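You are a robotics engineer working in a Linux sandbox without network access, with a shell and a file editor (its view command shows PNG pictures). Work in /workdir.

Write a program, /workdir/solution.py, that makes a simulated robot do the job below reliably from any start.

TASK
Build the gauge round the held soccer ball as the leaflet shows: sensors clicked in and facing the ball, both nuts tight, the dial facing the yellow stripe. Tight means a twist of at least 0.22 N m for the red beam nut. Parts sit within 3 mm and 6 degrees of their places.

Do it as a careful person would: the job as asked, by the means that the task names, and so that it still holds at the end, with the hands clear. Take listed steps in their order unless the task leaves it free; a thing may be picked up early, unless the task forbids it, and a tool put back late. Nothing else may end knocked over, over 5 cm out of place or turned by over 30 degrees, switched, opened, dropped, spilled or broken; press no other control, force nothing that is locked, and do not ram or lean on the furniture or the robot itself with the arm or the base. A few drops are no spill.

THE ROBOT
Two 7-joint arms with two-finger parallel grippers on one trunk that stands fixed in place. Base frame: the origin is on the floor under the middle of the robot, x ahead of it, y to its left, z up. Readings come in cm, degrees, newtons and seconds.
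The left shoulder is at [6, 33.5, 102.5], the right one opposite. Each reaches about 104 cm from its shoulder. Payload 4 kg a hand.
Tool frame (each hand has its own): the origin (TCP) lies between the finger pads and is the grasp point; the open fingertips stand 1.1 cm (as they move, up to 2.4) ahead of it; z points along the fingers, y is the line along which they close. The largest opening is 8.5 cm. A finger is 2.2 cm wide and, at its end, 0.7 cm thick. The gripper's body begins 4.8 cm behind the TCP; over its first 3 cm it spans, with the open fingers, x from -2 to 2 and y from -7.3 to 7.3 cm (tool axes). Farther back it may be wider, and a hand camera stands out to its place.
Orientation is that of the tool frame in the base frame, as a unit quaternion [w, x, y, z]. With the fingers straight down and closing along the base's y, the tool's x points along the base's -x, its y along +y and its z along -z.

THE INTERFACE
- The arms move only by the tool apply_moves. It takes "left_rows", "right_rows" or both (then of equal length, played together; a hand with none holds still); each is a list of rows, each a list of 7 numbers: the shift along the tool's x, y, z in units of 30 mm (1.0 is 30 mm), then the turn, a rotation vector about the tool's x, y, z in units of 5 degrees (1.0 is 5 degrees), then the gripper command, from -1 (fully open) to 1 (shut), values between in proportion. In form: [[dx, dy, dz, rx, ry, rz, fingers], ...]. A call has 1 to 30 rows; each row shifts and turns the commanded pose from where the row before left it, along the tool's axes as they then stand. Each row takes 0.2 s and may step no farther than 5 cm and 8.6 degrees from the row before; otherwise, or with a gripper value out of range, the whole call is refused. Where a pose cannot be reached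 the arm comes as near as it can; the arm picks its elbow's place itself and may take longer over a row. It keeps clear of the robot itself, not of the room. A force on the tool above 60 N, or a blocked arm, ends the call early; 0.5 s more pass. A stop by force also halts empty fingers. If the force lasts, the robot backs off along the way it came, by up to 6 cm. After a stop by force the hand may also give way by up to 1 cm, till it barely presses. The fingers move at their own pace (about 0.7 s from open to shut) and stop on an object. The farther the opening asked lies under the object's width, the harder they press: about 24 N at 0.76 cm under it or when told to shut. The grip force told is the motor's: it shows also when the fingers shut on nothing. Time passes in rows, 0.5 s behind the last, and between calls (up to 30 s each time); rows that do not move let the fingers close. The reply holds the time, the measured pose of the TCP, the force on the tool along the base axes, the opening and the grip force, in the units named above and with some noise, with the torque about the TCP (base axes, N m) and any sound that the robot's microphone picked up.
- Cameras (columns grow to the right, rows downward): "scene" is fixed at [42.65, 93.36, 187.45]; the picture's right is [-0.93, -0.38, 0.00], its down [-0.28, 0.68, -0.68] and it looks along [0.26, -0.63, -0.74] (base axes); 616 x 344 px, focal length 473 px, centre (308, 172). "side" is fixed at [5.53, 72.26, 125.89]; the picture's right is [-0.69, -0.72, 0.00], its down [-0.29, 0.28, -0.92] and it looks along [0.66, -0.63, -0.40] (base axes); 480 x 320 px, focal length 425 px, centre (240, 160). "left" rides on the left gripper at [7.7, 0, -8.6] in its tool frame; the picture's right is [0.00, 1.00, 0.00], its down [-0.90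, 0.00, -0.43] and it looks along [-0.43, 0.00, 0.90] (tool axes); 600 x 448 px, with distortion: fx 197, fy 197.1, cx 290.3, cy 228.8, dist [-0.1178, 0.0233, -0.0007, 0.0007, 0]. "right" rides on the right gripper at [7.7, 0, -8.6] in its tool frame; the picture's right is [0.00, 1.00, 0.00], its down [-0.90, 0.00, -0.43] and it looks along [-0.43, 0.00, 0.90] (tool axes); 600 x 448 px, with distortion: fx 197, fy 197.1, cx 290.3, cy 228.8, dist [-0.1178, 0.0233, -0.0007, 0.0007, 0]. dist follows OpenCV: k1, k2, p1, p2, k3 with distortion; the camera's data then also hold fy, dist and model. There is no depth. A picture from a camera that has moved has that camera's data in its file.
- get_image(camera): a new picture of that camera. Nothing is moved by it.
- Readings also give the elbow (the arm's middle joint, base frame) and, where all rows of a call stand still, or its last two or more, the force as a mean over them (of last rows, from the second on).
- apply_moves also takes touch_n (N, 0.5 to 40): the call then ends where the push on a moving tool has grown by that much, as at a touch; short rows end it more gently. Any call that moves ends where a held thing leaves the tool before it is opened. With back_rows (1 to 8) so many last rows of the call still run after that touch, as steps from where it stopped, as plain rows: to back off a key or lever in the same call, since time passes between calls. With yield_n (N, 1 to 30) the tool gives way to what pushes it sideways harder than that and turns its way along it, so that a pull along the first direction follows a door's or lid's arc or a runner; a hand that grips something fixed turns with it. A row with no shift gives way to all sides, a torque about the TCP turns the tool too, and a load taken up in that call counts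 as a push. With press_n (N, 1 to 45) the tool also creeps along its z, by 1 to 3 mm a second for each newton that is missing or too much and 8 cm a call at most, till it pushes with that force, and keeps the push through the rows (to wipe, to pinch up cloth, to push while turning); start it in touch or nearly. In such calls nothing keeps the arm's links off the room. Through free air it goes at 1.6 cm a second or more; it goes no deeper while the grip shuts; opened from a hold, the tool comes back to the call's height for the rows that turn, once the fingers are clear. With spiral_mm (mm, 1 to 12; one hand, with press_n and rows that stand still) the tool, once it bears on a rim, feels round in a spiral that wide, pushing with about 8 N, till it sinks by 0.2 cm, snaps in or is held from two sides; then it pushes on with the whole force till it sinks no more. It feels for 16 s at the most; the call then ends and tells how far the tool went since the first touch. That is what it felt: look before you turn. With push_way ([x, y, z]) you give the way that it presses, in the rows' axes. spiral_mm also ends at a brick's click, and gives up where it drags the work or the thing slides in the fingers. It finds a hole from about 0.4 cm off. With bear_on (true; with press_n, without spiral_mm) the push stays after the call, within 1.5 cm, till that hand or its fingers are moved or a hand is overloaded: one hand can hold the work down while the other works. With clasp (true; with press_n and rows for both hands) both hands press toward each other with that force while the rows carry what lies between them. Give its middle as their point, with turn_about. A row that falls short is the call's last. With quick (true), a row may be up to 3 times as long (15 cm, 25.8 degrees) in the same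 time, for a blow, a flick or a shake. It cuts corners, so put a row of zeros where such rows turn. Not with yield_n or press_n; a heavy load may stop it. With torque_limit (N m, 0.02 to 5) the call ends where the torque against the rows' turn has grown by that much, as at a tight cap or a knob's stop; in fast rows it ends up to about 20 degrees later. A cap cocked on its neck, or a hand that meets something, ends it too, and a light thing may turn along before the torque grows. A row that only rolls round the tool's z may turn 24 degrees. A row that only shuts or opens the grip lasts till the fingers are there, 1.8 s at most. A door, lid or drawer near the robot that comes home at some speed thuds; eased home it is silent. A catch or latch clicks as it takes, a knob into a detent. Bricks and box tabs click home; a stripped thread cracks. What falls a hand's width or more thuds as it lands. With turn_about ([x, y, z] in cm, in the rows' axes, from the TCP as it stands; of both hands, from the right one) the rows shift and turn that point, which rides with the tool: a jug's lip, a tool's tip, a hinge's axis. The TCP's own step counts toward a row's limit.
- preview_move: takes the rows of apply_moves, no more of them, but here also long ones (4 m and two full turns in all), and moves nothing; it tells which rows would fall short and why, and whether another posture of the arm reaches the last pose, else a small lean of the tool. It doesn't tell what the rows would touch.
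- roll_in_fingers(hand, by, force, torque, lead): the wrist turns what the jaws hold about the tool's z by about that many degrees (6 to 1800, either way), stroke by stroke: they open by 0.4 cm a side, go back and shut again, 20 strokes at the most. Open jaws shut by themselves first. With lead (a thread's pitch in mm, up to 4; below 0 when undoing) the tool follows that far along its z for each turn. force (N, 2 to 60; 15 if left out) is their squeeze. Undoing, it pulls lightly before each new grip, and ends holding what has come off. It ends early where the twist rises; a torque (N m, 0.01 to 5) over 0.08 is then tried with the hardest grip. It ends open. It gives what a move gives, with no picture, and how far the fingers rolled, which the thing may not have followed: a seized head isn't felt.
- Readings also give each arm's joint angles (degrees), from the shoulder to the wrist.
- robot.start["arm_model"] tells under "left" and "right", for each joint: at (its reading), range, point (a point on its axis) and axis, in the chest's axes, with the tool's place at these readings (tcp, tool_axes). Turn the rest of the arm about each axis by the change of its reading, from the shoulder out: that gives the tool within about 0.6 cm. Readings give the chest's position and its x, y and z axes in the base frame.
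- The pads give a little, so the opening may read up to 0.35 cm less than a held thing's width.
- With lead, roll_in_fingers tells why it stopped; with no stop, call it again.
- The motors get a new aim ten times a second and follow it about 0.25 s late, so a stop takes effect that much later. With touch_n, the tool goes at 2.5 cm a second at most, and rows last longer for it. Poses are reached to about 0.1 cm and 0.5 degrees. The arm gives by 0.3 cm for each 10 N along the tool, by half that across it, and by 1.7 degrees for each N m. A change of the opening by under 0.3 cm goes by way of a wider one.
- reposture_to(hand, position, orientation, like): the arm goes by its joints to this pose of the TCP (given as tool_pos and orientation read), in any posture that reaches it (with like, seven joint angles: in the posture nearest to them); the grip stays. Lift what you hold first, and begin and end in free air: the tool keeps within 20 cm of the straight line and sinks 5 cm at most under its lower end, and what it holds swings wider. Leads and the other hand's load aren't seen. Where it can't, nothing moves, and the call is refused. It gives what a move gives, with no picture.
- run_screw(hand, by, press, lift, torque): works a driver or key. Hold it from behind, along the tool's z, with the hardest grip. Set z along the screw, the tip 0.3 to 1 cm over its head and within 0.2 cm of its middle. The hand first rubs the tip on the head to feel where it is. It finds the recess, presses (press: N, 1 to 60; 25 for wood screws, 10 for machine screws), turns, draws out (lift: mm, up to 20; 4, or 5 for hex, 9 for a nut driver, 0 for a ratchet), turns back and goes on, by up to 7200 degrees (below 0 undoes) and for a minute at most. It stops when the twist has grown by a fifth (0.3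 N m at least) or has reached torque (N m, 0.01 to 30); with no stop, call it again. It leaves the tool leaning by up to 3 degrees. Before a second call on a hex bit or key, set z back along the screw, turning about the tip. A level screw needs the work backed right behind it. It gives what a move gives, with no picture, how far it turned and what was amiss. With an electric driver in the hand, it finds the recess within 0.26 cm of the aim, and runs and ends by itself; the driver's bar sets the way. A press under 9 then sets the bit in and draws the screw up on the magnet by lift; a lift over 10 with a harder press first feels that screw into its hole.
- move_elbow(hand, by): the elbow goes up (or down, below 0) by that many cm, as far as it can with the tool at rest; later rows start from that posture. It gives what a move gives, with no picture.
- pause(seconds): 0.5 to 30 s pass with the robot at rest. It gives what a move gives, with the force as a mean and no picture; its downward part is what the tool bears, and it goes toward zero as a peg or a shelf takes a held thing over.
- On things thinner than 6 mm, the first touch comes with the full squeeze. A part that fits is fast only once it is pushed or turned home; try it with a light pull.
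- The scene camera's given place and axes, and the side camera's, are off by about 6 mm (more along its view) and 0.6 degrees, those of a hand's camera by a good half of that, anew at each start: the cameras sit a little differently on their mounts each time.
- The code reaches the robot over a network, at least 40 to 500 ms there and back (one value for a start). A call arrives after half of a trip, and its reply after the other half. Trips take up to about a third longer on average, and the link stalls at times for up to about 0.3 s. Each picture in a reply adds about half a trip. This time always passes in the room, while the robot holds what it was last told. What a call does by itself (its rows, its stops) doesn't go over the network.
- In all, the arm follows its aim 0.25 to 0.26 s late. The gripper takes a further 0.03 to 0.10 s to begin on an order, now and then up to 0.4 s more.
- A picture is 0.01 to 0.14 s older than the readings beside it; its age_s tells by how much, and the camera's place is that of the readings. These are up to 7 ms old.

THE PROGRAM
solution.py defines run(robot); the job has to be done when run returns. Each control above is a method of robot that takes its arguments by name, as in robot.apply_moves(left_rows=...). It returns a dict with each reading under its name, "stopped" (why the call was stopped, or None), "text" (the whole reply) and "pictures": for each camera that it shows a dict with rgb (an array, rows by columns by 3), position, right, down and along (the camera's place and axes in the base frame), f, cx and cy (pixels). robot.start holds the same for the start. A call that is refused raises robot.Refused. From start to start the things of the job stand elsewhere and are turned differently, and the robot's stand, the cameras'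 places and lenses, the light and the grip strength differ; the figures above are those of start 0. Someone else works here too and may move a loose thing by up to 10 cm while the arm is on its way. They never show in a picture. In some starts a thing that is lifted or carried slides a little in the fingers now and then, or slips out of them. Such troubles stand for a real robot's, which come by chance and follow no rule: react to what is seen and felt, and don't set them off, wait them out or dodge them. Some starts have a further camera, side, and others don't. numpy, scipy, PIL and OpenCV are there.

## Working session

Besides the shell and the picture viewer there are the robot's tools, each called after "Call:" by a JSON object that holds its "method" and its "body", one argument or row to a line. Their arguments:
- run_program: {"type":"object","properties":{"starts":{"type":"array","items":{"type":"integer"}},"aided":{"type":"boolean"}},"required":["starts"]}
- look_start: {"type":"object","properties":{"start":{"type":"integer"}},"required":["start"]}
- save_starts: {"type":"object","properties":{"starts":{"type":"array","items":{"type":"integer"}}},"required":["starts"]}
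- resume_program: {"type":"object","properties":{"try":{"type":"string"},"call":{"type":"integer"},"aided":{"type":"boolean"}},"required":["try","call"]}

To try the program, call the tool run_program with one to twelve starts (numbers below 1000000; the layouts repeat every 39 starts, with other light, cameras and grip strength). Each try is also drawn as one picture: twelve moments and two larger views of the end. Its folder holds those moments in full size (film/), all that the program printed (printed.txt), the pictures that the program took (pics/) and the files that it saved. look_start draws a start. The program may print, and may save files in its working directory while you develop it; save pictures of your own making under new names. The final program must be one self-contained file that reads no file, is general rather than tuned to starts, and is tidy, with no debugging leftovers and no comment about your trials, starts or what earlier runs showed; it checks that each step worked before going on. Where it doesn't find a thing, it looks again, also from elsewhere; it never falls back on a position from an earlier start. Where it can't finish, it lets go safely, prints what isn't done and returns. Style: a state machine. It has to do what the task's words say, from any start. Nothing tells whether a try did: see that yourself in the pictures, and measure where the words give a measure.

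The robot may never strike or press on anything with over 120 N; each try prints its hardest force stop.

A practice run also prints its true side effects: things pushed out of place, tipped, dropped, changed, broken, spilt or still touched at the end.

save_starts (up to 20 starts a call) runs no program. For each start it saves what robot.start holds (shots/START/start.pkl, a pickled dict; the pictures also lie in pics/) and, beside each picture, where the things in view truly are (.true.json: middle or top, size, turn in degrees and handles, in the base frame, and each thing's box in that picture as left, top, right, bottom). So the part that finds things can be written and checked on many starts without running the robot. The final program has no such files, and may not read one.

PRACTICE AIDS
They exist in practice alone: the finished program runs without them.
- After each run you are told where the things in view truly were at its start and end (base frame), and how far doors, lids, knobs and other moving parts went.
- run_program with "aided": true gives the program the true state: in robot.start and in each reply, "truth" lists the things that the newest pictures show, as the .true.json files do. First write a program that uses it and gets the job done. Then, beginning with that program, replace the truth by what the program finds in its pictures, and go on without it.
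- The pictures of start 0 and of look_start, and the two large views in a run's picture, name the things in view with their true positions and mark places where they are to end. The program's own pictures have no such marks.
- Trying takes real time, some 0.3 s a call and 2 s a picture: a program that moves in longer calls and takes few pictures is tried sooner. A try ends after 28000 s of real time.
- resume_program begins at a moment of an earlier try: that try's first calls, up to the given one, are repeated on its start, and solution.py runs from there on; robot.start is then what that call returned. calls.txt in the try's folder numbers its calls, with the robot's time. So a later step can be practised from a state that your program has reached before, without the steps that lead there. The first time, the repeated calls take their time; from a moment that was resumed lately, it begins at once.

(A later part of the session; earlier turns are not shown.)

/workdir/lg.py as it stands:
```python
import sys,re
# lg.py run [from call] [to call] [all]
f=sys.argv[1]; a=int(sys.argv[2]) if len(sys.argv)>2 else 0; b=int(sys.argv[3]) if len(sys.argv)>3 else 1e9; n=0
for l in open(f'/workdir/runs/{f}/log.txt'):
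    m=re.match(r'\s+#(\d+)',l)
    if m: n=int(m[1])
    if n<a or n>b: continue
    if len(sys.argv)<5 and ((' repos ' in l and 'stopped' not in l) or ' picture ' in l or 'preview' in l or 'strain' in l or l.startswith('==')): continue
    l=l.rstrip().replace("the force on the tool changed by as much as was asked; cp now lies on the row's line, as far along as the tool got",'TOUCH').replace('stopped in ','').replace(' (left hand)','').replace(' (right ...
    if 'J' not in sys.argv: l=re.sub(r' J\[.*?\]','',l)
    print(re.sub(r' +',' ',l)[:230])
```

```bash
cd /workdir && for s in 0 6; do grep -E "^plan|SETB|next_step n" runs/019_start$s/log.txt | awk '/next_step/{if($2==p)next; p=$2} {print}' | cut -c1-160; done
```

```text
== /next_step n 35 cpu 64 mem 256
plan True 0 left 4.50 0.12 p[69.8 16.7 77.1] yaw-145 pitch0 camdown 4.80 -> p[ 70.2 -27.3  87.2] yaw-0 pitch90 camup 4.80
== right post/next_step n 58 cpu 84 mem 256
plan True 0 left 3.73 0.29 p[67.9 26.9 77.1] yaw72 pitch0 camup 4.80 -> p[70.2  7.7 89.2] yaw-0 pitch90 camup 4.80
== left post/next_step n 79 cpu 99 mem 256
plan True 0 right 3.37 0.29 p[ 81.  -43.3  79.2] yaw-11 pitch60 camup 5.00 -> p[ 71.2 -27.3  85.4] yaw-0 pitch60 camup 5.80
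== right spacer/next_step n 99 cpu 110 mem 256
plan True 0 right 6.35 0.08 p[ 82.4 -38.   80.8] yaw61 pitch40 camdown 5.80 -> p[70.5  7.7 87. ] yaw-0 pitch40 camdown 5.80
== left spacer/next_step n 121 cpu 118 mem 256
plan False 0 right 9.02 0.00 p[ 68.  -39.   77.4] yaw92 pitch10 camup 6.20 -> p[56.7  2.  77.4] yaw180 pitch10 camup 6.20
== right carrier/next_step n 137 cpu 129 mem 256
plan True 0 right 5.87 1.36 p[56.5  2.  76.5] yaw0 pitch60 camup 6.20 -> p[ 71.8 -27.7  88.7] yaw90 pitch60 camup 6.20
SETBACK the right arm finds no way to its next place
plan True 0 right 6.87 1.58 p[56.5  2.  76.5] yaw0 pitch60 camdown 6.20 -> p[ 71.8 -27.7  88.7] yaw90 pitch60 camdown 6.20
SETBACK the right arm finds no way to its next place
plan False 0 right 7.50 0.00 p[56.2  2.  77.1] yaw0 pitch40 camup 6.20 -> p[55.9  2.  77.1] yaw0 pitch40 camup 6.20
plan False 0 right 7.42 0.00 p[55.9  2.1 77. ] yaw0 pitch50 camup 6.20 -> p[55.9  2.  77. ] yaw0 pitch50 camup 6.20
plan False 0 right 7.43 0.00 p[56.7  2.2 77.3] yaw-82 pitch0 camdown 6.20 -> p[56.6  2.  77.4] yaw0 pitch0 camdown 6.20
plan False 0 right 7.41 0.00 p[56.  2. 77.] yaw0 pitch50 camup 6.20 -> p[55.9  2.  77. ] yaw0 pitch50 camup 6.20
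plan False 0 right 7.43 0.00 p[56.6  2.1 77.4] yaw-14 pitch0 camdown 6.20 -> p[56.6  2.  77.4] yaw0 pitch0 camdown 6.20
SETBACK there is no way to take it to its place
plan True 0 right 5.89 1.31 p[56.3  2.  76.5] yaw0 pitch60 camup 6.20 -> p[ 71.8 -27.7  88.7] yaw90 pitch60 camup 6.20
plan False 0 right 7.37 0.01 p[ 70.8 -53.4  77.4] yaw-52 pitch0 camdown 6.20 -> p[ 56.6 -19.   77.4] yaw0 pitch0 camdown 6.20
== left carrier/next_step n 262 cpu 235 mem 256
plan True 0 left 3.97 0.30 p[ 55.8 -19.   76.8] yaw1 pitch60 camup 6.20 -> p[71.9  8.4 89. ] yaw-90 pitch60 camup 6.20
plan True 0 right 6.72 0.26 p[ 60.  -37.9  82.2] yaw176 pitch25 camup 4.20 -> p[ 70.1 -23.2  93.4] yaw6 pitch25 camup 2.80
SETBACK it is not to be seen where it was left
== right sensor/next_step n 321 cpu 262 mem 256
plan True 0 right 6.10 0.07 p[ 56.1 -43.2  82.2] yaw-4 pitch35 camup 4.20 -> p[70.2  3.6 93.4] yaw-5 pitch35 camup 2.80
SETBACK it is not to be seen where it was left
== left sensor/next_step n 358 cpu 273 mem 256
plan True 0 left 6.54 0.49 p[71.6 34.2 76.5] yaw4 pitch55 camup 4.80 -> p[ 71.9  -8.6 105.6] yaw-90 pitch55 camup 4.80
== beam/next_step n 376 cpu 279 mem 256
plan True 0 right 6.18 0.00 p[ 55.8 -29.5  77.2] yaw121 pitch30 camup 5.20 -> p[ 71.6 -27.6 107.7] yaw60 pitch30 camup 5.20
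== right nut/next_step n 466 cpu 313 mem 317
plan True 0 left 7.09 0.00 p[54.3 11.6 76.9] yaw94 pitch40 camup 5.20 -> p[ 71.3   7.4 107.5] yaw30 pitch40 camup 5.20
== left nut/next_step n 581 cpu 327 mem 317
plan True 0 right 5.27 0.00 p[57.9 -2.9 77.3] yaw-44 pitch60 camup 4.40 -> p[ 70.9  -8.8 107. ] yaw-45 pitch60 camup 4.40
== bush/next_step n 600 cpu 337 mem 317
plan True 0 right 3.91 0.02 p[ 56.8 -50.   83.4] yaw-3 pitch30 camup 7.40 -> p[ 71.4  -9.8 110.7] yaw-0 pitch30 camup 7.40
SETBACK it is not to be seen where it was left
== dial/next_step n 672 cpu 402 mem 317
SETBACK the part is not to be seen
plan True 0 left 3.53 0.01 p[51.1 23.4 84.8] yaw-93 pitch80 camup 3.80 -> p[ 71.9  -9.2 111. ] yaw-90 pitch80 camup 3.80
SETBACK something has been moved
plan True 0 right 3.67 0.00 p[50.6 22.9 84.3] yaw-4 pitch40 camup 7.40 -> p[ 71.3  -9.8 110.5] yaw-0 pitch40 camup 7.40
SETBACK something has been moved
plan True 0 right 3.66 0.00 p[50.6 22.8 84.4] yaw-3 pitch40 camup 7.40 -> p[ 71.3  -9.8 110.5] yaw-0 pitch40 camup 7.40
SETBACK something has been moved
plan True 0 right 3.66 0.01 p[50.3 22.8 84.1] yaw-2 pitch60 camup 7.40 -> p[ 71.1  -9.8 110.3] yaw-0 pitch60 camup 7.40
SETBACK something has been moved
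plan True 0 right 3.78 0.07 p[51.  23.9 83.6] yaw89 pitch80 camup 3.80 -> p[ 71.9 -10.3 111. ] yaw90 pitch80 camup 3.80
SETBACK something has been moved
== /next_step n 35 cpu 67 mem 255
plan True 0 left 4.81 0.11 p[68.3 24.3 76.9] yaw32 pitch0 camup 4.80 -> p[ 70.4 -27.4  89.2] yaw0 pitch90 camup 4.80
== right post/next_step n 56 cpu 82 mem 255
plan True 0 left 3.12 0.29 p[77.4 16.6 77.2] yaw3 pitch10 camup 4.80 -> p[70.1  7.6 86.9] yaw0 pitch100 camup 4.80
== left post/next_step n 76 cpu 94 mem 255
plan True 0 right 3.93 0.18 p[ 73.4 -46.4  80.3] yaw26 pitch50 camup 5.80 -> p[ 69.8 -27.4  86.5] yaw0 pitch50 camup 5.80
== right spacer/next_step n 101 cpu 107 mem 255
plan True 0 right 6.29 0.32 p[ 77.9 -38.4  79.4] yaw74 pitch50 camdown 5.80 -> p[71.4  7.6 85.7] yaw0 pitch50 camdown 5.80
SETBACK it does not sit as it should
== left spacer/next_step n 125 cpu 115 mem 255
plan True 0 right 2.36 0.00 p[71.7  7.6 82.7] yaw-9 pitch83 camup 5.80 -> p[71.4  7.6 83.2] yaw0 pitch90 camup 5.80
SETBACK it lies otherwise than planned for
plan True 0 left 2.58 0.01 p[71.7  7.4 82.8] yaw-2 pitch80 camup 5.80 -> p[71.4  7.6 83.2] yaw0 pitch90 camup 5.80
SETBACK the left arm finds no way to its next place
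plan True 0 right 2.58 0.00 p[71.7  7.4 82.8] yaw-2 pitch80 camup 5.80 -> p[71.4  7.6 83.2] yaw0 pitch90 camup 5.80
SETBACK the right arm finds no way to its next place
plan True 0 right 2.74 0.00 p[71.2  7.4 83.1] yaw-1 pitch70 camup 5.80 -> p[70.9  7.6 83.4] yaw0 pitch80 camup 5.80
SETBACK it lies otherwise than planned for
plan False 0 right 8.29 0.04 p[ 66.7 -52.7  77.3] yaw-86 pitch20 camup 6.20 -> p[ 57.1 -20.6  77.2] yaw60 pitch20 camup 6.20
== right carrier/next_step n 168 cpu 168 mem 255
plan True 0 right 4.87 1.44 p[ 57.2 -20.7  76.5] yaw60 pitch60 camup 6.20 -> p[ 71.8 -27.8  88.7] yaw90 pitch60 camup 6.20
plan False 0 right 6.93 0.10 p[ 67.8 -38.5  77.4] yaw94 pitch10 camup 6.20 -> p[56.7  2.  77.4] yaw180 pitch10 camup 6.20
SETBACK it is not between the fingers
== left carrier/next_step n 203 cpu 186 mem 255
plan False 0 right 6.97 0.01 p[ 69.9 -47.8  77.3] yaw167 pitch0 camup 6.20 -> p[ 56.6 -19.   77.4] yaw0 pitch0 camdown 6.20
plan True 0 left 3.94 0.30 p[ 56.  -19.1  76.8] yaw0 pitch60 camup 6.20 -> p[71.8  8.3 89.1] yaw-90 pitch60 camup 6.20
plan True 0 right 6.94 0.33 p[ 59.9 -41.8  82.2] yaw174 pitch25 camup 4.20 -> p[ 70.1 -23.3  93.4] yaw6 pitch25 camup 2.80
== right sensor/next_step n 268 cpu 208 mem 255
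plan True 0 right 6.24 0.16 p[ 55.9 -46.9  82.3] yaw-7 pitch35 camup 4.20 -> p[70.2  3.5 93.4] yaw-5 pitch35 camup 2.80
== left sensor/next_step n 294 cpu 216 mem 255
plan True 0 left 6.27 0.42 p[76.1 31.3 76.6] yaw1 pitch55 camup 4.80 -> p[ 71.8  -8.7 105.6] yaw-90 pitch55 camup 4.80
== beam/next_step n 315 cpu 224 mem 255
plan True 0 right 5.87 0.00 p[ 57.1 -31.3  77.2] yaw56 pitch30 camup 5.20 -> p[ 71.6 -27.7 107.8] yaw60 pitch30 camup 5.20
SETBACK it has left its stud
== right nut/next_step n 434 cpu 292 mem 330
plan True 0 right 6.83 0.00 p[60.4 13.4 77.1] yaw12 pitch30 camup 5.20 -> p[ 71.6 -27.7 107.8] yaw60 pitch30 camup 5.20
SETBACK it does not go into its place
SETBACK it does not go into its place
plan True 0 right 5.80 0.00 p[ 61.9 -26.4  77.2] yaw60 pitch30 camup 5.20 -> p[ 71.6 -27.7 107.8] yaw60 pitch30 camup 5.20
SETBACK it does not go into its place
plan True 0 right 6.25 0.37 p[ 61.6 -25.8  77.2] yaw-30 pitch30 camup 5.20 -> p[ 71.6 -27.7 107.8] yaw60 pitch30 camup 5.20
SETBACK it does not go into its place
plan True 0 right 5.87 0.03 p[ 61.7 -26.2  77.2] yaw45 pitch30 camup 5.20 -> p[ 71.6 -27.7 107.8] yaw60 pitch30 camup 5.20
SETBACK it does not go into its place
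plan True 0 right 6.02 0.03 p[ 62.4 -26.8  77.2] yaw30 pitch30 camup 5.20 -> p[ 71.6 -27.7 107.9] yaw60 pitch30 camup 5.20
SETBACK it does not go into its place
plan True 0 right 5.86 0.00 p[ 61.8 -26.3  77.2] yaw75 pitch30 camup 5.20 -> p[ 71.6 -27.7 107.8] yaw60 pitch30 camup 5.20
SETBACK it does not go into its place
plan True 0 right 5.79 0.00 p[ 61.8 -26.4  77.2] yaw60 pitch30 camup 5.20 -> p[ 71.6 -27.7 107.8] yaw60 pitch30 camup 5.20
SETBACK it does not go into its place
```

```bash
cd /workdir && grep -h -B1 "match" runs/019_*/log.txt | grep -v "^--" >/dev/null; for s in 0 1 2 3 4 5 6 7; do awk -v s=$s '/^== /{t=$2" "$3} /#[0-9]+ picture/{n=$1} /match inspect/{print s,n,t,$0}' runs/019_start$s/log.txt | sed 's/match inspect//; s/\/inspect//' | tr -s ' '; done | sort -k4,4 -k3,3 | cut -c1-170
```

```text
0 #262 left carrier [-0.14 -0.02 0. ][-0. -0. 0.5] sup 0.94 n 169 sc 0.72 ERR [ 0.05 -0.01 0. ] tilt 0/0
0 #284 left carrier [ 0.05 -0.01 0.01][-1.2 0. -0.2] sup 0.97 n 92 sc 0.36 ERR [0.12 0.04 0.01] tilt 0/1
6 #220 left carrier [ 0.05 -0.04 0. ][-0. -0. 0.3] sup 0.93 n 167 sc 0.73 ERR [-0.07 -0.04 0. ] tilt 0/0
6 #242 left carrier [0.02 0.01 0.02][-1.2 -0.1 0.3] sup 0.98 n 93 sc 0.40 ERR [ 0.05 -0.06 0.06] tilt 0/1
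0 #137 right carrier [0.28 0.06 0. ][-0. -0. 0.3] sup 0.93 n 153 sc 0.72 ERR [ 0.07 -0.04 0. ] tilt 0/0
0 #164 right carrier [ 0.04 0.14 -0. ][-0. -0. 0.2] sup 0.92 n 151 sc 0.72 ERR [ 0.03 0.04 -0. ] tilt 0/0
0 #179 right carrier [ 0.07 0.22 -0. ][-0. -0. -0.1] sup 0.93 n 167 sc 0.72 ERR [ 0.06 0.02 -0. ] tilt 0/0
0 #194 right carrier [0.12 0.02 0. ][-0. -0. 0.] sup 0.94 n 170 sc 0.72 ERR [0.1 0.02 0. ] tilt 0/0
0 #208 right carrier [ 0.01 0.1 -0. ][-0. -0. -0.] sup 0.93 n 168 sc 0.72 ERR [ 0.1 0.1 -0. ] tilt 0/0
0 #222 right carrier [ 0.1 0.01 -0. ][-0. -0. 0.2] sup 0.94 n 170 sc 0.72 ERR [ 0.09 0.01 -0. ] tilt 0/0
0 #243 right carrier [-0.01 -0.03 -0.02][-0.9 -0. -0. ] sup 0.94 n 59 sc 0.20 ERR [ 0.02 0.02 -0.03] tilt 0/1
1 #212 right carrier [-0.08 0.07 -0. ][ 0. 0. -0.7] sup 0.86 n 127 sc 0.68 ERR [-0.14 -0.03 -0. ] tilt 0/0
2 #162 right carrier [ 0.01 0. -0. ][-0. 0. 0.4] sup 0.79 n 147 sc 0.72 ERR [-0.15 0.11 -0. ] tilt 0/0
3 #183 right carrier [ 0.03 -0.06 0. ][-0. -0. -0.2] sup 0.90 n 132 sc 0.70 ERR [0.06 0.04 0. ] tilt 0/0
4 #139 right carrier [ 0.11 -0.05 0. ][ 0. 0. -0.4] sup 0.80 n 150 sc 0.70 ERR [-0.16 0.06 0. ] tilt 0/0
5 #151 right carrier [-0.32 0.05 0. ][-0. -0. 0.2] sup 0.90 n 148 sc 0.73 ERR [-0.09 -0.14 0. ] tilt 0/0
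6 #168 right carrier [ 0.11 -0.12 0. ][0. 0. 0.3] sup 0.95 n 140 sc 0.68 ERR [ 0.1 -0.08 0. ] tilt 0/0
6 #189 right carrier [ 0.03 -0. 0.01][-1. -0. 0.2] sup 0.95 n 59 sc 0.21 ERR [ 0.06 -0.07 0.04] tilt 0/1
7 #151 right carrier [ 0.16 -0.04 -0. ][-0. -0. -0.1] sup 0.79 n 116 sc 0.70 ERR [-0.11 0.06 -0. ] tilt 0/0
0 #376 beam n [0.01 0.03 0.08][ 0.1 0. -0.2] sup 0.91 n 164 sc 0.53 ERR [0.06 0.08 0.07] tilt 0/0
6 #315 beam n [-0.04 0.06 0.18][0.3 0. 0.1] sup 0.92 n 168 sc 0.53 ERR [-0.01 0.09 0.21] tilt 0/0
0 #600 bush n [0.08 0.06 0.01][-1.1 -0.3 0. ] sup 0.85 n 39 sc 0.51 ERR [ 0.13 -0. 0.01] tilt 0/1
0 #617 dial n [-0.17 -0.04 -0.09][-1.3 0.1 -0.4] sup 0.61 n 33 sc 0.31 ERR [-0.12 -0.03 0.8 ] tilt 0/1
0 #581 left nut [-0.03 0.03 -0.05][-0.6 0.1 0. ] sup 0.93 n 43 sc 0.74 ERR [ 0.05 0.08 -0.05] tilt 0/1
0 #466 right nut [-0.06 -0.02 0.02][ 1.4 1.2 -0. ] sup 0.96 n 50 sc 0.75 ERR [-0.04 0.03 0.01] tilt 0/2
6 #535 right nut [ 0.09 -0.12 -0. ][ 0. -0. 0.] sup 1.00 n 40 sc 0.71 ERR [ 0.09 -0.02 -0. ] tilt 0/0
6 #591 right nut [-0.04 0.01 -0. ][ 0. -0. 0.] sup 1.00 n 40 sc 0.71 ERR [ 0.06 -0.09 -0. ] tilt 0/0
6 #647 right nut [ 0. 0.04 -0. ][ 0. -0. 0.] sup 1.00 n 40 sc 0.71 ERR [ 0. -0.06 -0. ] tilt 0/0
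6 #706 right nut [ 0.78 -0.6 -0.04][ 0.1 -0.1 -0. ] sup 0.83 n 50 sc 0.64 ERR [ 0.08 -0.1 -0.04] tilt 0/0
6 #761 right nut [-0.09 0.05 -0. ][0. 0. 0.] sup 1.00 n 52 sc 0.79 ERR [ 0.01 -0.05 -0. ] tilt 0/0
6 #816 right nut [-0.05 -0.03 -0. ][ 0. 0. -0.] sup 0.98 n 51 sc 0.78 ERR [ 0.05 -0.03 -0. ] tilt 0/0
0 #79 left post [-0.18 0.02 -0.05][-0. -0.1 0. ] sup 0.91 n 137 sc 0.37 ERR [-0.11 0.06 -0.05] tilt 0/0
1 #108 left post [-0.01 0.26 -0.06][ 0. -0. -0.] sup 0.93 n 137 sc 0.30 ERR [-0.1 0.12 -0.08] tilt 0/0
2 #77 left post [-0.12 -0.07 -0.12][-0. -0.2 0.1] sup 0.97 n 133 sc 0.38 ERR [-0.25 -0.02 -0.11] tilt 0/0
3 #99 left post [0.06 0.16 0. ][ 0.2 -0. 0.1] sup 0.83 n 129 sc 0.29 ERR [0.16 0.14 0.01] tilt 0/0
4 #78 left post [-0.23 -0.05 -0. ][-0.1 -0.3 0. ] sup 0.98 n 110 sc 0.38 ERR [-0.34 -0.08 0.01] tilt 0/0
5 #75 left post [-0.16 -0.04 -0.12][ 0.1 -0.2 0. ] sup 0.97 n 121 sc 0.40 ERR [-0.17 -0.13 -0.09] tilt 0/0
6 #76 left post [-0.11 -0.02 -0.08][0.2 0.1 0. ] sup 0.91 n 134 sc 0.34 ERR [-0.08 -0.09 -0.04] tilt 0/0
7 #76 left post [-0.01 -0.09 -0.02][0.1 0.2 0.1] sup 0.87 n 130 sc 0.42 ERR [-0.1 -0.05 -0.04] tilt 0/0
0 #58 right post [-0.17 0.03 -0.08][ 0. -0. -0.1] sup 0.91 n 121 sc 0.34 ERR [-0.15 0.08 -0.09] tilt 0/0
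1 #60 right post [-0.23 -0.01 -0.1 ][-0. -0.1 -0.1] sup 0.96 n 145 sc 0.35 ERR [-0.33 -0.14 -0.12] tilt 0/0
2 #56 right post [-0.19 -0.07 -0.17][ 0.1 -0.1 0.1] sup 0.95 n 126 sc 0.37 ERR [-0.31 -0.02 -0.16] tilt 0/0
3 #68 right post [-0.25 0.03 -0. ][ 0.1 -0.4 -0. ] sup 0.98 n 111 sc 0.40 ERR [-0.24 0.02 0.01] tilt 0/0
4 #59 right post [-0.25 -0.06 -0.21][-0.2 -0.2 0.1] sup 0.95 n 140 sc 0.34 ERR [-0.38 -0.09 -0.2 ] tilt 0/0
5 #53 right post [-0.21 -0.06 -0.08][ 0.1 -0. -0.1] sup 0.91 n 137 sc 0.35 ERR [-0.18 -0.15 -0.05] tilt 0/0
6 #56 right post [-0.26 -0.03 -0.12][ 0.1 -0.1 0.2] sup 0.95 n 144 sc 0.34 ERR [-0.23 -0.11 -0.08] tilt 0/0
7 #56 right post [-0.01 -0.08 -0.07][0.1 0.4 0.2] sup 0.90 n 133 sc 0.40 ERR [-0.11 -0.04 -0.09] tilt 0/0
0 #347 left sensor [ 0.01 -0.1 0.01][ 1.2 0.2 -0.7] sup 1.00 n 22 sc 0.06 ERR [0.08 0.06 0.1 ] tilt 2/1
6 #294 left sensor [-0.02 -0.1 -0. ][ 1.1 -0.1 -1.1] sup 1.00 n 25 sc 0.37 ERR [ 0.01 -0.06 0.13] tilt 2/1
0 #310 right sensor [ 0.03 -1.09 0.09][ 1.9 -8.7 -0.1] sup 0.71 n 17 sc 0.34 ERR [ 0.11 -1.04 0.19] tilt 2/9
6 #268 right sensor [-0. -0.13 -0.15][-7.8 1. 0.7] sup 0.97 n 28 sc 0.32 ERR [ 0.03 -0.34 -0.01] tilt 2/8
0 #121 left spacer [-0.07 -0.06 -0.03][ 0.1 -0.5 0.2] sup 0.88 n 88 sc 0.61 ERR [ 0.01 -0.02 -0.03] tilt 0/1
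1 #168 left spacer [ 0.22 -0.24 0. ][ 0. 0. -0.6] sup 0.85 n 78 sc 0.79 ERR [-0.08 -0.04 0. ] tilt 0/0
1 #197 left spacer [-0.06 0.07 0.01][ 0.4 -0.5 0.1] sup 0.91 n 92 sc 0.60 ERR [-0.14 -0.06 -0. ] tilt 0/1
2 #119 left spacer [0.06 0.04 0. ][-0. -0. 0.] sup 0.97 n 141 sc 0.84 ERR [-0.04 0.04 0. ] tilt 0/0
2 #143 left spacer [-0.06 0.03 0.04][0.8 2.6 0.6] sup 0.91 n 97 sc 0.56 ERR [-0.18 -0.02 0.06] tilt 0/3
3 #168 left spacer [-0.06 0.04 0.01][ 0.4 -0.3 -0.1] sup 0.86 n 81 sc 0.57 ERR [-0.07 0.02 0.02] tilt 0/0
4 #124 left spacer [-0.06 -0.01 -0.01][ 0.4 -0.9 0.8] sup 0.92 n 87 sc 0.61 ERR [-0.16 0.06 0. ] tilt 0/1
5 #136 left spacer [-0.07 -0.06 0.07][0.5 0.1 0.7] sup 0.84 n 87 sc 0.60 ERR [-0.07 -0.15 0.1 ] tilt 0/0
6 #125 left spacer [ 0.28 -0.13 -0.61][-0.7 7.4 -8.7] sup 0.88 n 42 sc 0.76 ERR [ 0.31 -0.1 -0.58] tilt 0/7
7 #123 left spacer [ 0.04 -0.08 0.1 ][-0.2 6.2 -0.7] sup 0.84 n 67 sc 0.68 ERR [-0.05 -0.04 0.08] tilt 0/6
0 #99 right spacer [0.02 0.06 0.05][ 0.4 -1.2 0.7] sup 0.90 n 95 sc 0.60 ERR [0.04 0.11 0.04] tilt 0/1
1 #149 right spacer [-0.05 0.11 0.02][ 0.3 -1.2 0.4] sup 0.95 n 88 sc 0.61 ERR [-0.15 -0.02 0. ] tilt 0/1
2 #102 right spacer [-0.07 0.02 0.02][ 0.4 -1.2 0.2] sup 0.98 n 93 sc 0.63 ERR [-0.18 0.07 0.03] tilt 0/1
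3 #120 right spacer [-0.06 0.07 0.03][ 0.4 -0.7 -0.4] sup 0.92 n 96 sc 0.59 ERR [0.06 0.06 0.04] tilt 0/1
4 #102 right spacer [-0.04 0.1 -0.02][ 0.4 -0.9 1.3] sup 0.97 n 92 sc 0.59 ERR [-0.17 0.07 -0.01] tilt 0/1
5 #102 right spacer [-0.07 -0.06 -0. ][ 0.6 -0.8 -0.3] sup 0.96 n 88 sc 0.61 ERR [-0.14 -0.15 0.03] tilt 0/1
6 #101 right spacer [-0.06 -0.06 0.02][ 0.4 -0.9 -0.3] sup 0.90 n 89 sc 0.60 ERR [-0.02 -0.13 0.06] tilt 0/1
7 #101 right spacer [ 0. -0.11 -0.15][ 0.3 -2. -1.3] sup 0.86 n 77 sc 0.60 ERR [-0.1 0.03 -0.16] tilt 0/2
```

```bash
cd /workdir && cat sm.py; python3 lg.py 019_start0 600 620; python3 lg.py 019_start6 315 410 | cut -c1-170 | awk 'NR<30 || NR>75'
```

```text
# sm.py out run:n[:kind] ... : overlays of logged matches
import sys
from dev import *
ims=[];labs=[]
for a in sys.argv[2:]:
    run,n,*k=a.split(':'); n=int(n); v=load_view(run,n)
    K=globals()[(k[0] if k else v.d['tag'].split('/')[0].split()[-1]).upper()]
    m=pickle.load(open(f'runs/{run}/m{n:04d}.pkl','rb'))
    ims.append(show(v,K,m['pose'],size=420,pad=45)); labs.append(a+' '+v.d['tag'])
sheet(ims,min(3,len(ims)),sys.argv[1],labels=labs)
 match inspect [0.08 0.06 0.01][-1.1 -0.3 0. ] sup 0.85 n 39 sc 0.51 ERR [ 0.13 -0. 0.01] tilt 0/1
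plan True 0 right 3.91 0.02 p[ 56.8 -50. 83.4] yaw-3 pitch30 camup 7.40 -> p[ 71.4 -9.8 110.7] yaw-0 pitch30 camup 7.40
 #601 t1665.8 r apply1 p[ 65.93 -3.88 110.76] F[-0.08 0.03 0.11] T[0.02 0.05 0.02] w7.36/0.0
 #603 t1672.4 r apply14 p[ 52.86 -49.82 90.17] F[1.1 0.2 -0.1] T[-0.03 0.01 0.03] w7.36/0.1
 posture off [-57. 27. -40. 119. 33. 13. -10.] [-61. 30. -47. 118. 47. 15. -23.]
 match approach [0.04 0.15 0. ][ 0. 0. -0.7] sup 0.80 n 43 sc 0.39 ERR [0.01 0.04 0.12] tilt 1/0
 #605 t1677.7 r apply5 {touch_n: 6} p[ 56.89 -49.74 83.4 ] F[-0.6 0.3 0.4] T[-0.01 0.02 0.02] w7.36/0.2
 match alone [ 0.01 -0.06 -0. ][ 0. -0. 0.2] sup 0.50 n 30 sc 0.22 ERR [ 0.01 -0.02 0.12] tilt 1/0
 match between [ 0. -0.05 0. ][ 0. -0. 0.2] sup 0.60 n 68 sc 0.34 ERR [ 0.01 -0.01 0.13] tilt 1/0
 #607 t1679.5 r apply1 {touch_n: 6} p[ 56.78 -49.93 83.33] F[-0.2 0.6 -1.0] T[-0.02 0.02 0.0] w7.36/0.1
 #608 t1681.4 r apply1 p[ 56.78 -49.92 83.35] F[0.09 -0.24 0.26] T[0.01 -0.03 0.01] w5.57/24.1
 #609 t1688.5 r apply27 p[ 71.26 -9.9 115.88] F[-0.1 0.8 -1.1] T[-0.02 -0.02 0.04] w5.57/23.1
 match hold [-0.03 0.01 -0.11][ 0.1 -0.3 0. ] sup 0.76 n 34 sc 0.03 ERR [ 0.12 -0.02 0.15] tilt 1/0 prior [ 0.21 -0.01 0.07]
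 match hold [ 0.01 0.01 -0.16][ 0.1 -0.4 0. ] sup 0.76 n 34 sc 0.03 ERR [ 0.12 -0.02 0.21] tilt 1/0 prior [ 0.21 -0.01 0.07]
 #611 t1690.5 r apply1 p[ 71.27 -9.88 115.86] F[-0.5 -0.2 -1.6] T[0.0 0.03 -0.02] w5.57/23.1
 #612 t1691.5 r apply1 p[ 71.27 -9.87 115.84] F[-0.6 -0.3 -1.2] T[0.05 0.02 0.03] w5.57/23.9
 #613 t1692.6 r apply1 p[ 71.27 -9.87 115.84] F[0.7 0.0 -1.4] T[0.05 0.01 -0.02] w5.57/24.0
 #614 t1699.1 r apply26 {touch_n: 5} p[ 71.3 -9.79 109.9 ] F[0.5 0.1 0.2] T[-0.04 0.02 0.0] w5.57/23.1 row 26: TOUCH
height -0.82
 #615 t1700.4 r apply1 p[ 71.3 -9.79 109.9 ] F[-0.14 0.02 -0.01] T[-0.03 0.0 0.01] w7.4/0.0
 #616 t1702.4 r apply5 p[ 67.28 -9.77 116.88] F[0.0 0.8 0.7] T[0.0 0.03 -0.01] w7.4/0.2
 match inspect [-0.17 -0.04 -0.09][-1.3 0.1 -0.4] sup 0.61 n 33 sc 0.31 ERR [-0.12 -0.03 0.8 ] tilt 0/1
SETBACK it is not to be seen where it was left
 #618 t1704.5 r apply1 p[ 67.29 -9.77 116.86] F[0.11 0.05 -0.2] T[0.0 0.02 0.0] w8.48/0.0
 #620 t1708.2 r apply8 p[49.67 -9.6 92.18] F[0.3 0.0 0.3] T[-0.05 0.01 -0.03] w8.48/0.0
 match inspect [-0.04 0.06 0.18][0.3 0. 0.1] sup 0.92 n 168 sc 0.53 ERR [-0.01 0.09 0.21] tilt 0/0
plan True 0 right 5.87 0.00 p[ 57.1 -31.3 77.2] yaw56 pitch30 camup 5.20 -> p[ 71.6 -27.7 107.8] yaw60 pitch30 camup 5.20
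 #317 t912.7 l apply16 p[ 41.85 38.01 108.09] F[0.2 -0.4 -0.1] T[0.01 0.02 0.01] w4.75/0.2
 #318 t914.4 r apply1 p[ 41.9 -41.78 108.29] F[-0.01 -0.04 0.16] T[0.0 0.0 -0.02] w5.21/0.1
 #321 t925.5 r apply10 p[ 54.85 -34.55 84.05] F[0.2 0.2 -0.6] T[-0.01 0.01 -0.03] w5.21/0.0
 posture off [-15. 36. 8. 109. -55. 42. 121.] [-20. 36. 0. 109. -51. 39. 117.]
 match approach [ 0.02 0.01 -0. ][ 0. 0. -0.] sup 1.00 n 52 sc 0.76 ERR [-0. -0.05 0.02] tilt 0/0
 #323 t930.9 r apply5 {touch_n: 6} p[ 57.11 -31.23 77.29] F[-0.7 0.0 0.2] T[-0.02 -0.03 -0.04] w5.21/0.1
 match alone [ 0.02 -0.04 0. ][ 0. 0. -0.] sup 1.00 n 52 sc 0.78 ERR [ 0.02 -0.09 0.02] tilt 0/0
 match between [ 0.02 -0.03 0. ][-0. 0. 0.] sup 0.99 n 103 sc 0.86 ERR [ 0.01 -0.08 0.02] tilt 0/0
 #325 t933.0 r apply1 p[ 57.1 -31.24 77.28] F[0.01 -0.23 0.1] T[-0.02 -0.02 0.02] w3.33/35.1
 #326 t937.8 r apply20 p[ 71.57 -27.83 110.58] F[0.3 -0.4 -0.2] T[0.01 0.0 -0.03] w3.33/34.9
 match hold [ 0.03 -0.01 -0.04][0. 0.3 0. ] sup 1.00 n 44 sc 0.72 ERR [ 0.04 -0.08 0.08] tilt 0/0 prior [ 0.03 -0.09 0.03]
 #328 t939.6 r apply1 p[ 71.65 -27.77 110.75] F[-0.1 -0.5 0.3] T[0.0 0.0 -0.03] w3.33/35.1
 #329 t940.6 r apply1 p[ 71.57 -27.84 110.52] F[-0.4 0.3 -1.6] T[0.0 0.02 0.0] w3.33/35.0
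 #330 t941.6 r apply1 p[ 71.65 -27.62 110.54] F[-0.6 -0.1 0.0] T[-0.02 0.02 -0.02] w3.33/35.1
 #331 t944.9 r apply18 {touch_n: 5} p[ 71.63 -27.6 108.64] F[0.0 -0.8 1.3] T[0.0 -0.01 0.01] w3.33/35.1 row 12: TOUCH
height 0.74
 #332 t950.0 r apply21 {torque_limit: 0.25 press_n: 5} p[ 71.58 -27.11 108.58] F[-1.4 0.7 5.2] T[-0.14 0.11 0.05] w3.33/35.2
 #333 t954.4 r apply15 p[ 71.61 -27.65 107.85] F[-0.1 1.3 0.2] T[-0.02 -0.01 0.02] w5.2/0.1
 #334 t958.7 r apply16 {torque_limit: 0.15} p[ 71.52 -27.01 108.18] F[0.8 -0.4 -0.1] T[0.02 0.05 0.07] w3.4/19.7
 nuts [([71.7 -27.2 106.2] 79.0 0)]
 #336 t963.3 r apply15 p[ 71.57 -27.62 108.26] F[-0.2 0.1 0.3] T[-0.01 0.01 -0.03] w5.17/0.0
 #337 t968.2 r apply16 {torque_limit: 0.15} p[ 71.58 -26.99 108.11] F[-0.4 -0.4 -1.5] T[0.02 0.02 0.0] w3.31/16.8
 #338 t973.0 r apply15 p[ 71.57 -27.43 108.05] F[-0.4 0.1 -1.0] T[0.0 -0.01 -0.02] w5.25/0.1
 #339 t979.2 r apply16 {torque_limit: 0.15} p[ 71.53 -27.05 108.29] F[-0.4 2.0 0.0] T[0.12 -0.01 0.0] w3.39/20.0
 #340 t983.4 r apply15 p[ 71.53 -27.68 108.27] F[0.1 0.8 0.9] T[-0.04 0.0 -0.04] w5.2/0.1
 #341 t987.9 r apply16 {torque_limit: 0.15} p[ 71.62 -27.02 108.13] F[-0.4 -0.9 0.7] T[-0.06 0.02 0.01] w3.29/16.7
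 #342 t991.9 r apply15 p[ 71.6 -27.72 108.15] F[0.8 -0.5 -0.3] T[0.05 0.03 -0.02] w5.18/0.0
 found nut None
 #390 t1162.2 r apply5 p[ 53.83 -31.88 105.11] F[0.5 0.3 -0.6] T[-0.04 -0.02 0.0] w8.53/0.2
 found nut [ 71.8 -27.4 105.5] lean 0 yaw 90 sup 0.00 n 0 sc 0.00 true [71.8 -27.3 105.5] tilt 0
 found nut None
 found nut None
 found nut None
 #393 t1167.9 r apply9 p[ 81.86 -39.91 94.93] F[-0.5 -0.2 -0.7] T[0.0 0.02 -0.03] w8.53/0.1
 posture off [-15. 51. 5. 59. -45. 53. 75.] [-21. 52. -8. 58. -32. 50. 69.]
 found nut [ 71.8 -27.4 105.5] lean 0 yaw 90 sup 0.00 n 0 sc 0.00 true [71.8 -27.3 105.5] tilt 0
 found nut None
 found nut None
 found nut None
 #396 t1173.1 r apply8 p[ 55.87 -45.78 94.35] F[0.4 0.4 0.3] T[0.03 -0.02 -0.02] w8.53/0.0
 found nut [ 71.8 -27.4 105.5] lean 0 yaw 90 sup 0.00 n 0 sc 0.00 true [71.8 -27.3 105.5] tilt 0
 found nut None
 found nut None
 found nut None
 #399 t1177.2 r apply7 p[ 78.74 -44.93 94.12] F[-0.5 -0.3 0.6] T[-0.03 0.05 -0.01] w8.53/0.1
 found nut [ 71.8 -27.4 105.5] lean 0 yaw 90 sup 0.00 n 0 sc 0.00 true [71.8 -27.3 105.5] tilt 0
 found nut None
 found nut None
 found nut None
 #402 t1183.8 r apply13 p[49.83 -9.84 92.21] F[0.6 -0.1 0.8] T[0.0 -0.03 -0.04] w8.53/0.0
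 found nut [ 71.8 -27.4 105.5] lean 0 yaw 90 sup 0.00 n 0 sc 0.00 true [71.8 -27.3 105.5] tilt 0
 found nut None
 found nut None
 found nut None
 #405 t1190.1 r apply13 p[ 64.09 -56.63 97.52] F[-0.3 0.4 0.6] T[0.0 0.0 -0.01] w8.53/0.1
 found nut [ 71.8 -27.4 105.5] lean 0 yaw 90 sup 0.00 n 0 sc 0.00 true [71.8 -27.3 105.5] tilt 0
 found nut None
 found nut None
 found nut None
 #408 t1195.3 r apply8 p[ 41.94 -42.06 107.84] F[-0.2 -0.2 0.1] T[0.01 0.02 -0.04] w8.53/0.0
 #409 t1196.8 l apply1 p[ 41.87 38.02 108.12] F[-0.17 -0.06 0.09] T[0.0 0.01 0.0] w8.52/0.0
```

```bash
cd /workdir && python3 sm.py o.png 019_start0:617:DIAL 019_start0:310:SENSOR 019_start0:347:SENSOR 019_start6:125:SPACER 019_start7:123:SPACER 019_start0:600:BUSH
```

```text
(no output)
```

View /workdir/o.png

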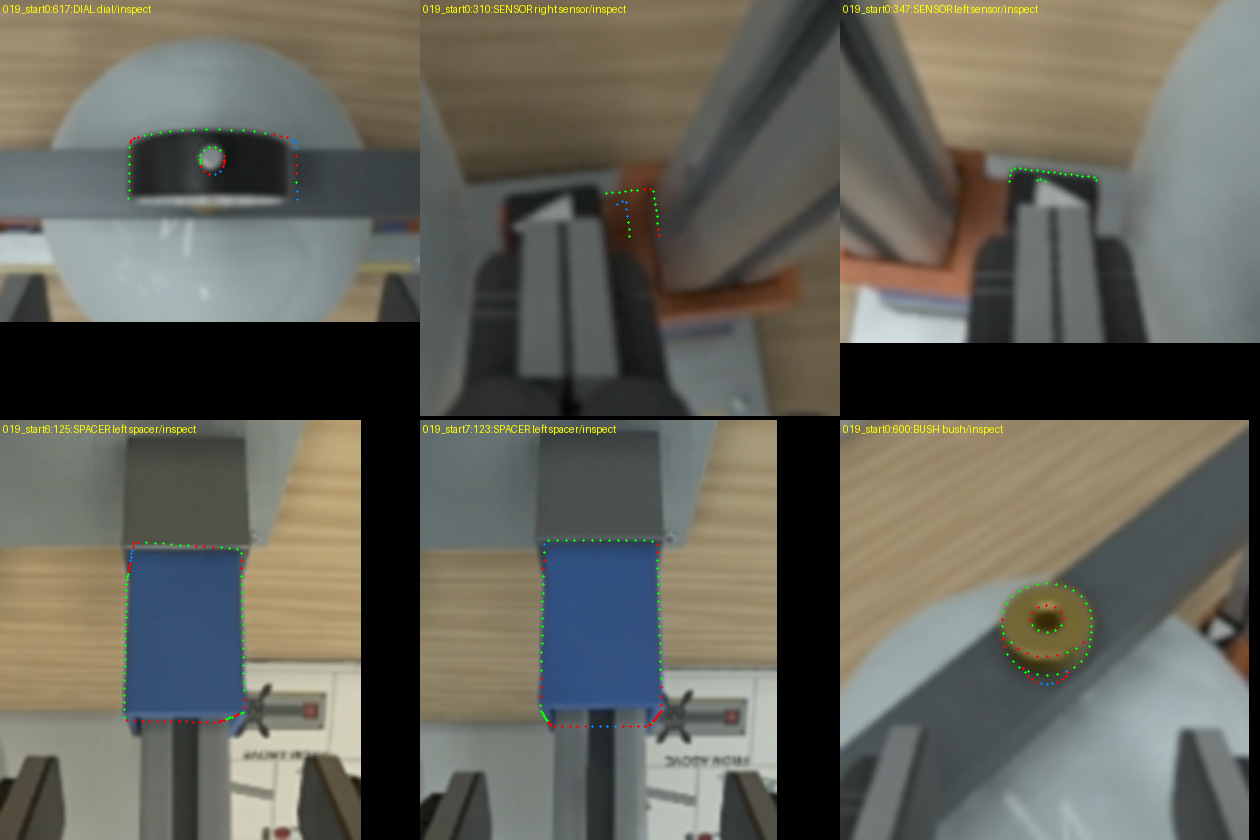

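```bash
cd /workdir && python3 lg.py 019_start6 343 388 | grep -v found | cut -c1-150 | tail -32;  python3 lg.py 019_start0 392 466 | grep -v apply15 | cut -c1-150 | tail -52
```

```text
 #354 t1036.2 r apply15 p[ 71.6 -27.41 108.24] F[-0.7 0.0 0.2] T[-0.04 0.0 0.0] w5.19/0.0
 #355 t1041.1 r apply16 {torque_limit: 0.15} p[ 71.5 -27.29 108.06] F[0.5 1.9 -1.3] T[0.04 -0.04 0.04] w3.33/16.8
 #356 t1045.9 r apply15 p[ 71.49 -27.66 108.17] F[-0.3 0.0 -0.5] T[0.01 -0.02 -0.01] w5.18/0.1
 #357 t1050.4 r apply16 {torque_limit: 0.15} p[ 71.62 -27.11 108.15] F[-0.8 -0.4 0.3] T[-0.02 0.03 0.02] w3.39/19.4
 #358 t1054.4 r apply15 p[ 71.55 -27.74 108.18] F[-0.3 -0.1 0.3] T[0.02 0.01 -0.02] w5.19/0.1
 #359 t1058.7 r apply16 {torque_limit: 0.15} p[ 71.63 -27.06 108.13] F[-0.4 -2.2 -0.4] T[0.0 0.02 0.0] w3.34/16.5
 #360 t1062.7 r apply15 p[ 71.64 -27.6 108.15] F[-0.4 -0.2 0.1] T[-0.03 -0.01 -0.02] w5.15/0.1
 #361 t1067.5 r apply16 {torque_limit: 0.15} p[ 71.58 -26.99 108.21] F[-0.6 -0.4 1.0] T[0.16 -0.1 0.0] w3.34/19.7
 nuts [([71.8 -27.3 105.7] -100.0 0)]
 #363 t1072.4 r apply15 p[ 71.58 -27.58 108.15] F[-0.2 -0.2 0.5] T[-0.01 -0.01 -0.03] w5.2/0.1
 #364 t1077.6 r apply16 {torque_limit: 0.15} p[ 71.59 -27.15 108.28] F[0.1 1.8 -0.1] T[0.07 0.03 0.05] w3.33/16.1
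 #365 t1081.6 r apply15 p[ 71.56 -27.63 108.34] F[0.1 -0.3 0.2] T[0.0 0.0 0.01] w5.16/0.1
 #366 t1086.8 r apply16 {torque_limit: 0.15} p[ 71.56 -27.08 108.18] F[1.1 1.0 1.2] T[0.15 -0.15 0.0] w3.4/20.1
 #367 t1091.8 r apply15 p[ 71.55 -27.54 108.05] F[0.2 0.4 0.3] T[0.03 0.02 -0.03] w5.21/0.0
 #368 t1096.0 r apply16 {torque_limit: 0.15} p[ 71.56 -27.12 108.24] F[0.8 -0.7 -0.8] T[-0.03 0.03 0.03] w3.31/16.0
 #369 t1100.1 r apply15 p[ 71.58 -27.69 108.24] F[-0.2 0.1 -0.2] T[0.0 0.01 -0.01] w5.23/0.0
 #370 t1105.7 r apply16 {torque_limit: 0.15} p[ 71.58 -27.12 108.12] F[1.3 0.4 1.1] T[0.21 -0.12 -0.02] w3.38/19.9
 nuts [([71.7 -27.3 105.6] -162.0 0)]
 #372 t1111.0 r apply15 p[ 71.67 -27.62 108.3 ] F[1.0 0.4 0.2] T[-0.01 0.0 -0.02] w5.2/0.0
 #373 t1115.5 r apply16 {torque_limit: 0.15} p[ 71.49 -27.05 108.13] F[1.8 -0.6 -0.3] T[0.04 -0.17 0.04] w3.31/16.5
 #374 t1119.6 r apply15 p[ 71.47 -27.5 108.23] F[-0.1 1.2 1.1] T[-0.06 -0.02 -0.03] w5.21/0.0
 #375 t1125.0 r apply16 {torque_limit: 0.15} p[ 71.5 -27.05 108.18] F[-0.5 0.6 1.5] T[0.14 -0.13 0.04] w3.4/19.6
 #376 t1129.0 r apply15 p[ 71.59 -27.67 108.04] F[-0.1 0.3 -0.4] T[-0.02 -0.01 -0.03] w5.18/0.1
 #377 t1133.3 r apply16 {torque_limit: 0.15} p[ 71.58 -27.15 108.23] F[1.5 -1.7 0.5] T[-0.05 -0.05 0.03] w3.28/15.4
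 #378 t1137.6 r apply15 p[ 71.49 -27.56 108.14] F[-0.3 0.3 -0.7] T[-0.02 0.01 0.02] w5.18/0.1
 #379 t1142.2 r apply16 {torque_limit: 0.15} p[ 72.06 -27.8 108.95] F[0.8 -0.3 2.3] T[-0.32 -0.35 -0.12] w2.91/0.4 row 16: the held thing left the too
 nuts [([71.8 -27.3 105.5] -94.0 0)]
SETBACK it has left its stud
 #381 t1146.9 r apply5 {touch_n: 10} p[ 68.85 -25.24 115.7 ] F[0.5 -0.3 0.8] T[0.03 0.02 -0.03] w2.91/0.1
 #382 t1148.6 r apply1 p[ 68.85 -25.24 115.67] F[0.09 -0.03 -0.03] T[-0.03 -0.01 0.01] w8.53/0.0
 #384 t1154.1 r apply16 p[ 66.89 -37.86 91.15] F[-0.2 0.5 -0.3] T[0.03 0.0 0.02] w8.53/0.2
 #387 t1158.6 r apply8 p[ 55.78 -26.97 89.08] F[0.2 -0.8 -0.6] T[0.01 -0.01 0.0] w8.53/0.1
 #416 t1137.9 r apply3 p[ 71.41 -27.62 107.98] F[0.81 -0.79 0.02] T[-0.02 0.04 0.01] w3.38/23.9
tighten 12 twist 0.01
 #417 t1139.3 r apply3 p[ 71.4 -27.64 107.98] F[0.79 -0.17 -1.33] T[0.01 -0.08 0.04] w3.38/23.7
tighten 15 twist 0.04
 #418 t1141.0 r apply3 p[ 71.42 -27.66 108.05] F[-0.1 1.2 0.2] T[-0.02 -0.02 -0.02] w5.16/0.1
 #419 t1146.0 r apply16 {torque_limit: 0.15} p[ 71.56 -27.04 108.03] F[-1.2 -0.2 0.5] T[0.01 0.1 0.05] w3.38/10.9
 #421 t1155.3 r apply16 {torque_limit: 0.15} p[ 71.45 -27.01 108. ] F[0.2 -0.5 0.1] T[0.04 0.01 0.05] w3.38/11.4
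 nuts [([71.7 -27.3 105.9] -52.0 0)]
 #424 t1164.9 r apply16 {torque_limit: 0.15} p[ 71.39 -27.05 108.05] F[1.1 0.6 1.4] T[0.02 -0.07 0.01] w3.37/11.7
 #426 t1174.5 r apply16 {torque_limit: 0.15} p[ 71.36 -26.97 108.07] F[1.3 -0.1 0.4] T[0.02 -0.02 -0.01] w3.37/11.4
 #428 t1183.2 r apply16 {torque_limit: 0.15} p[ 71.47 -26.97 108.02] F[-1.2 1.1 0.4] T[0.09 0.02 -0.02] w3.37/11.5
 #430 t1192.0 r apply16 {torque_limit: 0.15} p[ 71.46 -27.01 108.04] F[0.4 -0.4 1.4] T[-0.03 -0.03 0.01] w3.4/11.6
 nuts [([71.7 -27.3 105.8] -110.0 0)]
 #433 t1201.7 r apply16 {torque_limit: 0.15} p[ 71.44 -27.09 108.06] F[0.1 0.2 -2.0] T[0.11 -0.05 0.02] w3.31/9.0
 #435 t1211.2 r apply16 {torque_limit: 0.15} p[ 71.47 -27.04 108.02] F[1.2 0.7 1.0] T[0.13 -0.08 0.03] w3.38/11.7
 #437 t1219.9 r apply16 {torque_limit: 0.15} p[ 71.59 -27.08 107.94] F[-0.3 -0.7 1.4] T[0.04 0.0 0.06] w3.27/8.5
 #439 t1228.4 r apply16 {torque_limit: 0.15} p[ 71.52 -26.94 108.04] F[0.0 -1.0 -0.6] T[-0.05 0.0 0.02] w3.39/11.7
 nuts [([71.7 -27.1 105.6] -166.0 0)]
 #442 t1238.0 r apply16 {torque_limit: 0.15} p[ 71.45 -27.12 107.98] F[1.5 1.9 0.4] T[0.18 -0.11 -0.01] w3.28/9.2
 #444 t1247.4 r apply16 {torque_limit: 0.15} p[ 71.4 -27.02 108.04] F[1.1 0.0 -0.1] T[0.13 -0.11 0.0] w3.4/11.5
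 #446 t1256.5 r apply16 {torque_limit: 0.15} p[ 71.42 -27.1 107.99] F[0.4 1.3 -1.7] T[0.13 -0.09 0.03] w3.29/9.2
 #448 t1263.9 r apply16 {torque_limit: 0.15} p[ 71.48 -27.65 108.07] F[-0.2 1.4 0.5] T[0.02 0.02 -0.1] w3.4/11.5 row 7: the torque grew by the amount 
 nuts [([71.9 -27.4 105.5] -140.0 0)]
 #450 t1266.4 r apply4 p[ 71.59 -27.61 108.06] F[-0.2 1.0 0.8] T[-0.01 0.01 -0.02] w5.19/0.1
 #451 t1267.9 r apply2 p[ 71.59 -27.63 107.97] F[0.6 0.1 0.0] T[-0.01 0.0 0.02] w3.34/23.8
 #452 t1269.4 r apply3 p[ 71.51 -27.64 107.97] F[0.89 1.39 0.29] T[0.01 -0.04 0.11] w3.34/24.0
tighten 3 twist 0.11
 #453 t1270.8 r apply3 p[ 71.5 -27.65 107.96] F[0.74 0.82 0.45] T[0.04 0.02 0.09] w3.34/23.9
tighten 6 twist 0.09
 #454 t1272.2 r apply3 p[ 71.47 -27.64 107.97] F[0.52 -0.59 0.16] T[0.01 0.01 0.11] w3.34/23.3
tighten 9 twist 0.11
 #455 t1273.7 r apply3 p[ 71.45 -27.62 107.95] F[0.56 -0.34 -0.28] T[-0.01 -0.03 0.2] w3.28/23.5
tighten 12 twist 0.20
 #456 t1275.2 r apply3 p[ 71.44 -27.61 107.95] F[0.44 -0.56 0.4] T[0.04 0.01 0.16] w3.28/23.0
tighten 15 twist 0.16
 #457 t1276.6 r apply3 p[ 71.43 -27.6 107.94] F[0.6 -0.9 0.38] T[0.06 -0.03 0.24] w3.28/23.9
tighten 18 twist 0.24
 #458 t1278.1 r apply3 p[ 71.44 -27.56 107.95] F[0.86 -0.46 0.21] T[-0.09 -0.01 0.25] w3.28/23.9
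tighten 21 twist 0.25
 #459 t1280.3 r apply3 p[ 71.39 -27.53 107.95] F[1.05 -0.64 -0.29] T[-0.07 0.0 0.28] w3.28/23.6
tighten 24 twist 0.29
 #460 t1281.7 r apply3 p[ 71.34 -27.54 107.95] F[2.98 -1.06 -0.1] T[0.02 -0.01 0.31] w3.28/23.3
tighten 27 twist 0.32
 #461 t1283.2 r apply3 p[ 71.38 -27.51 107.96] F[1.76 -0.71 0.08] T[0.15 0.09 0.34] w3.28/23.8
tighten 30 twist 0.35
 #462 t1284.6 r apply3 p[ 71.39 -27.47 107.97] F[1.96 -0.58 -0.49] T[0.04 -0.05 0.43] w3.32/23.8
tighten 33 twist 0.44
 #463 t1286.9 r apply6 p[ 71.37 -27.61 108.1 ] F[-0.4 0.3 1.0] T[-0.03 0.0 0.0] w5.22/0.1
 #464 t1288.7 r apply1 p[ 71.43 -27.72 108. ] F[0.09 -0.2 0.19] T[0.01 0.0 0.0] w5.22/0.0
 #465 t1290.5 r apply5 p[ 69.53 -31.27 114.9 ] F[1.4 -0.1 -0.9] T[0.04 0.02 0.04] w5.22/0.1
 match inspect [-0.06 -0.02 0.02][ 1.4 1.2 -0. ] sup 0.96 n 50 sc 0.75 ERR [-0.04 0.03 0.01] tilt 0/2
plan True 0 left 7.09 0.00 p[54.3 11.6 76.9] yaw94 pitch40 camup 5.20 -> p[ 71.3 7.4 107.5] yaw30 pitch40 camup 5.20
```

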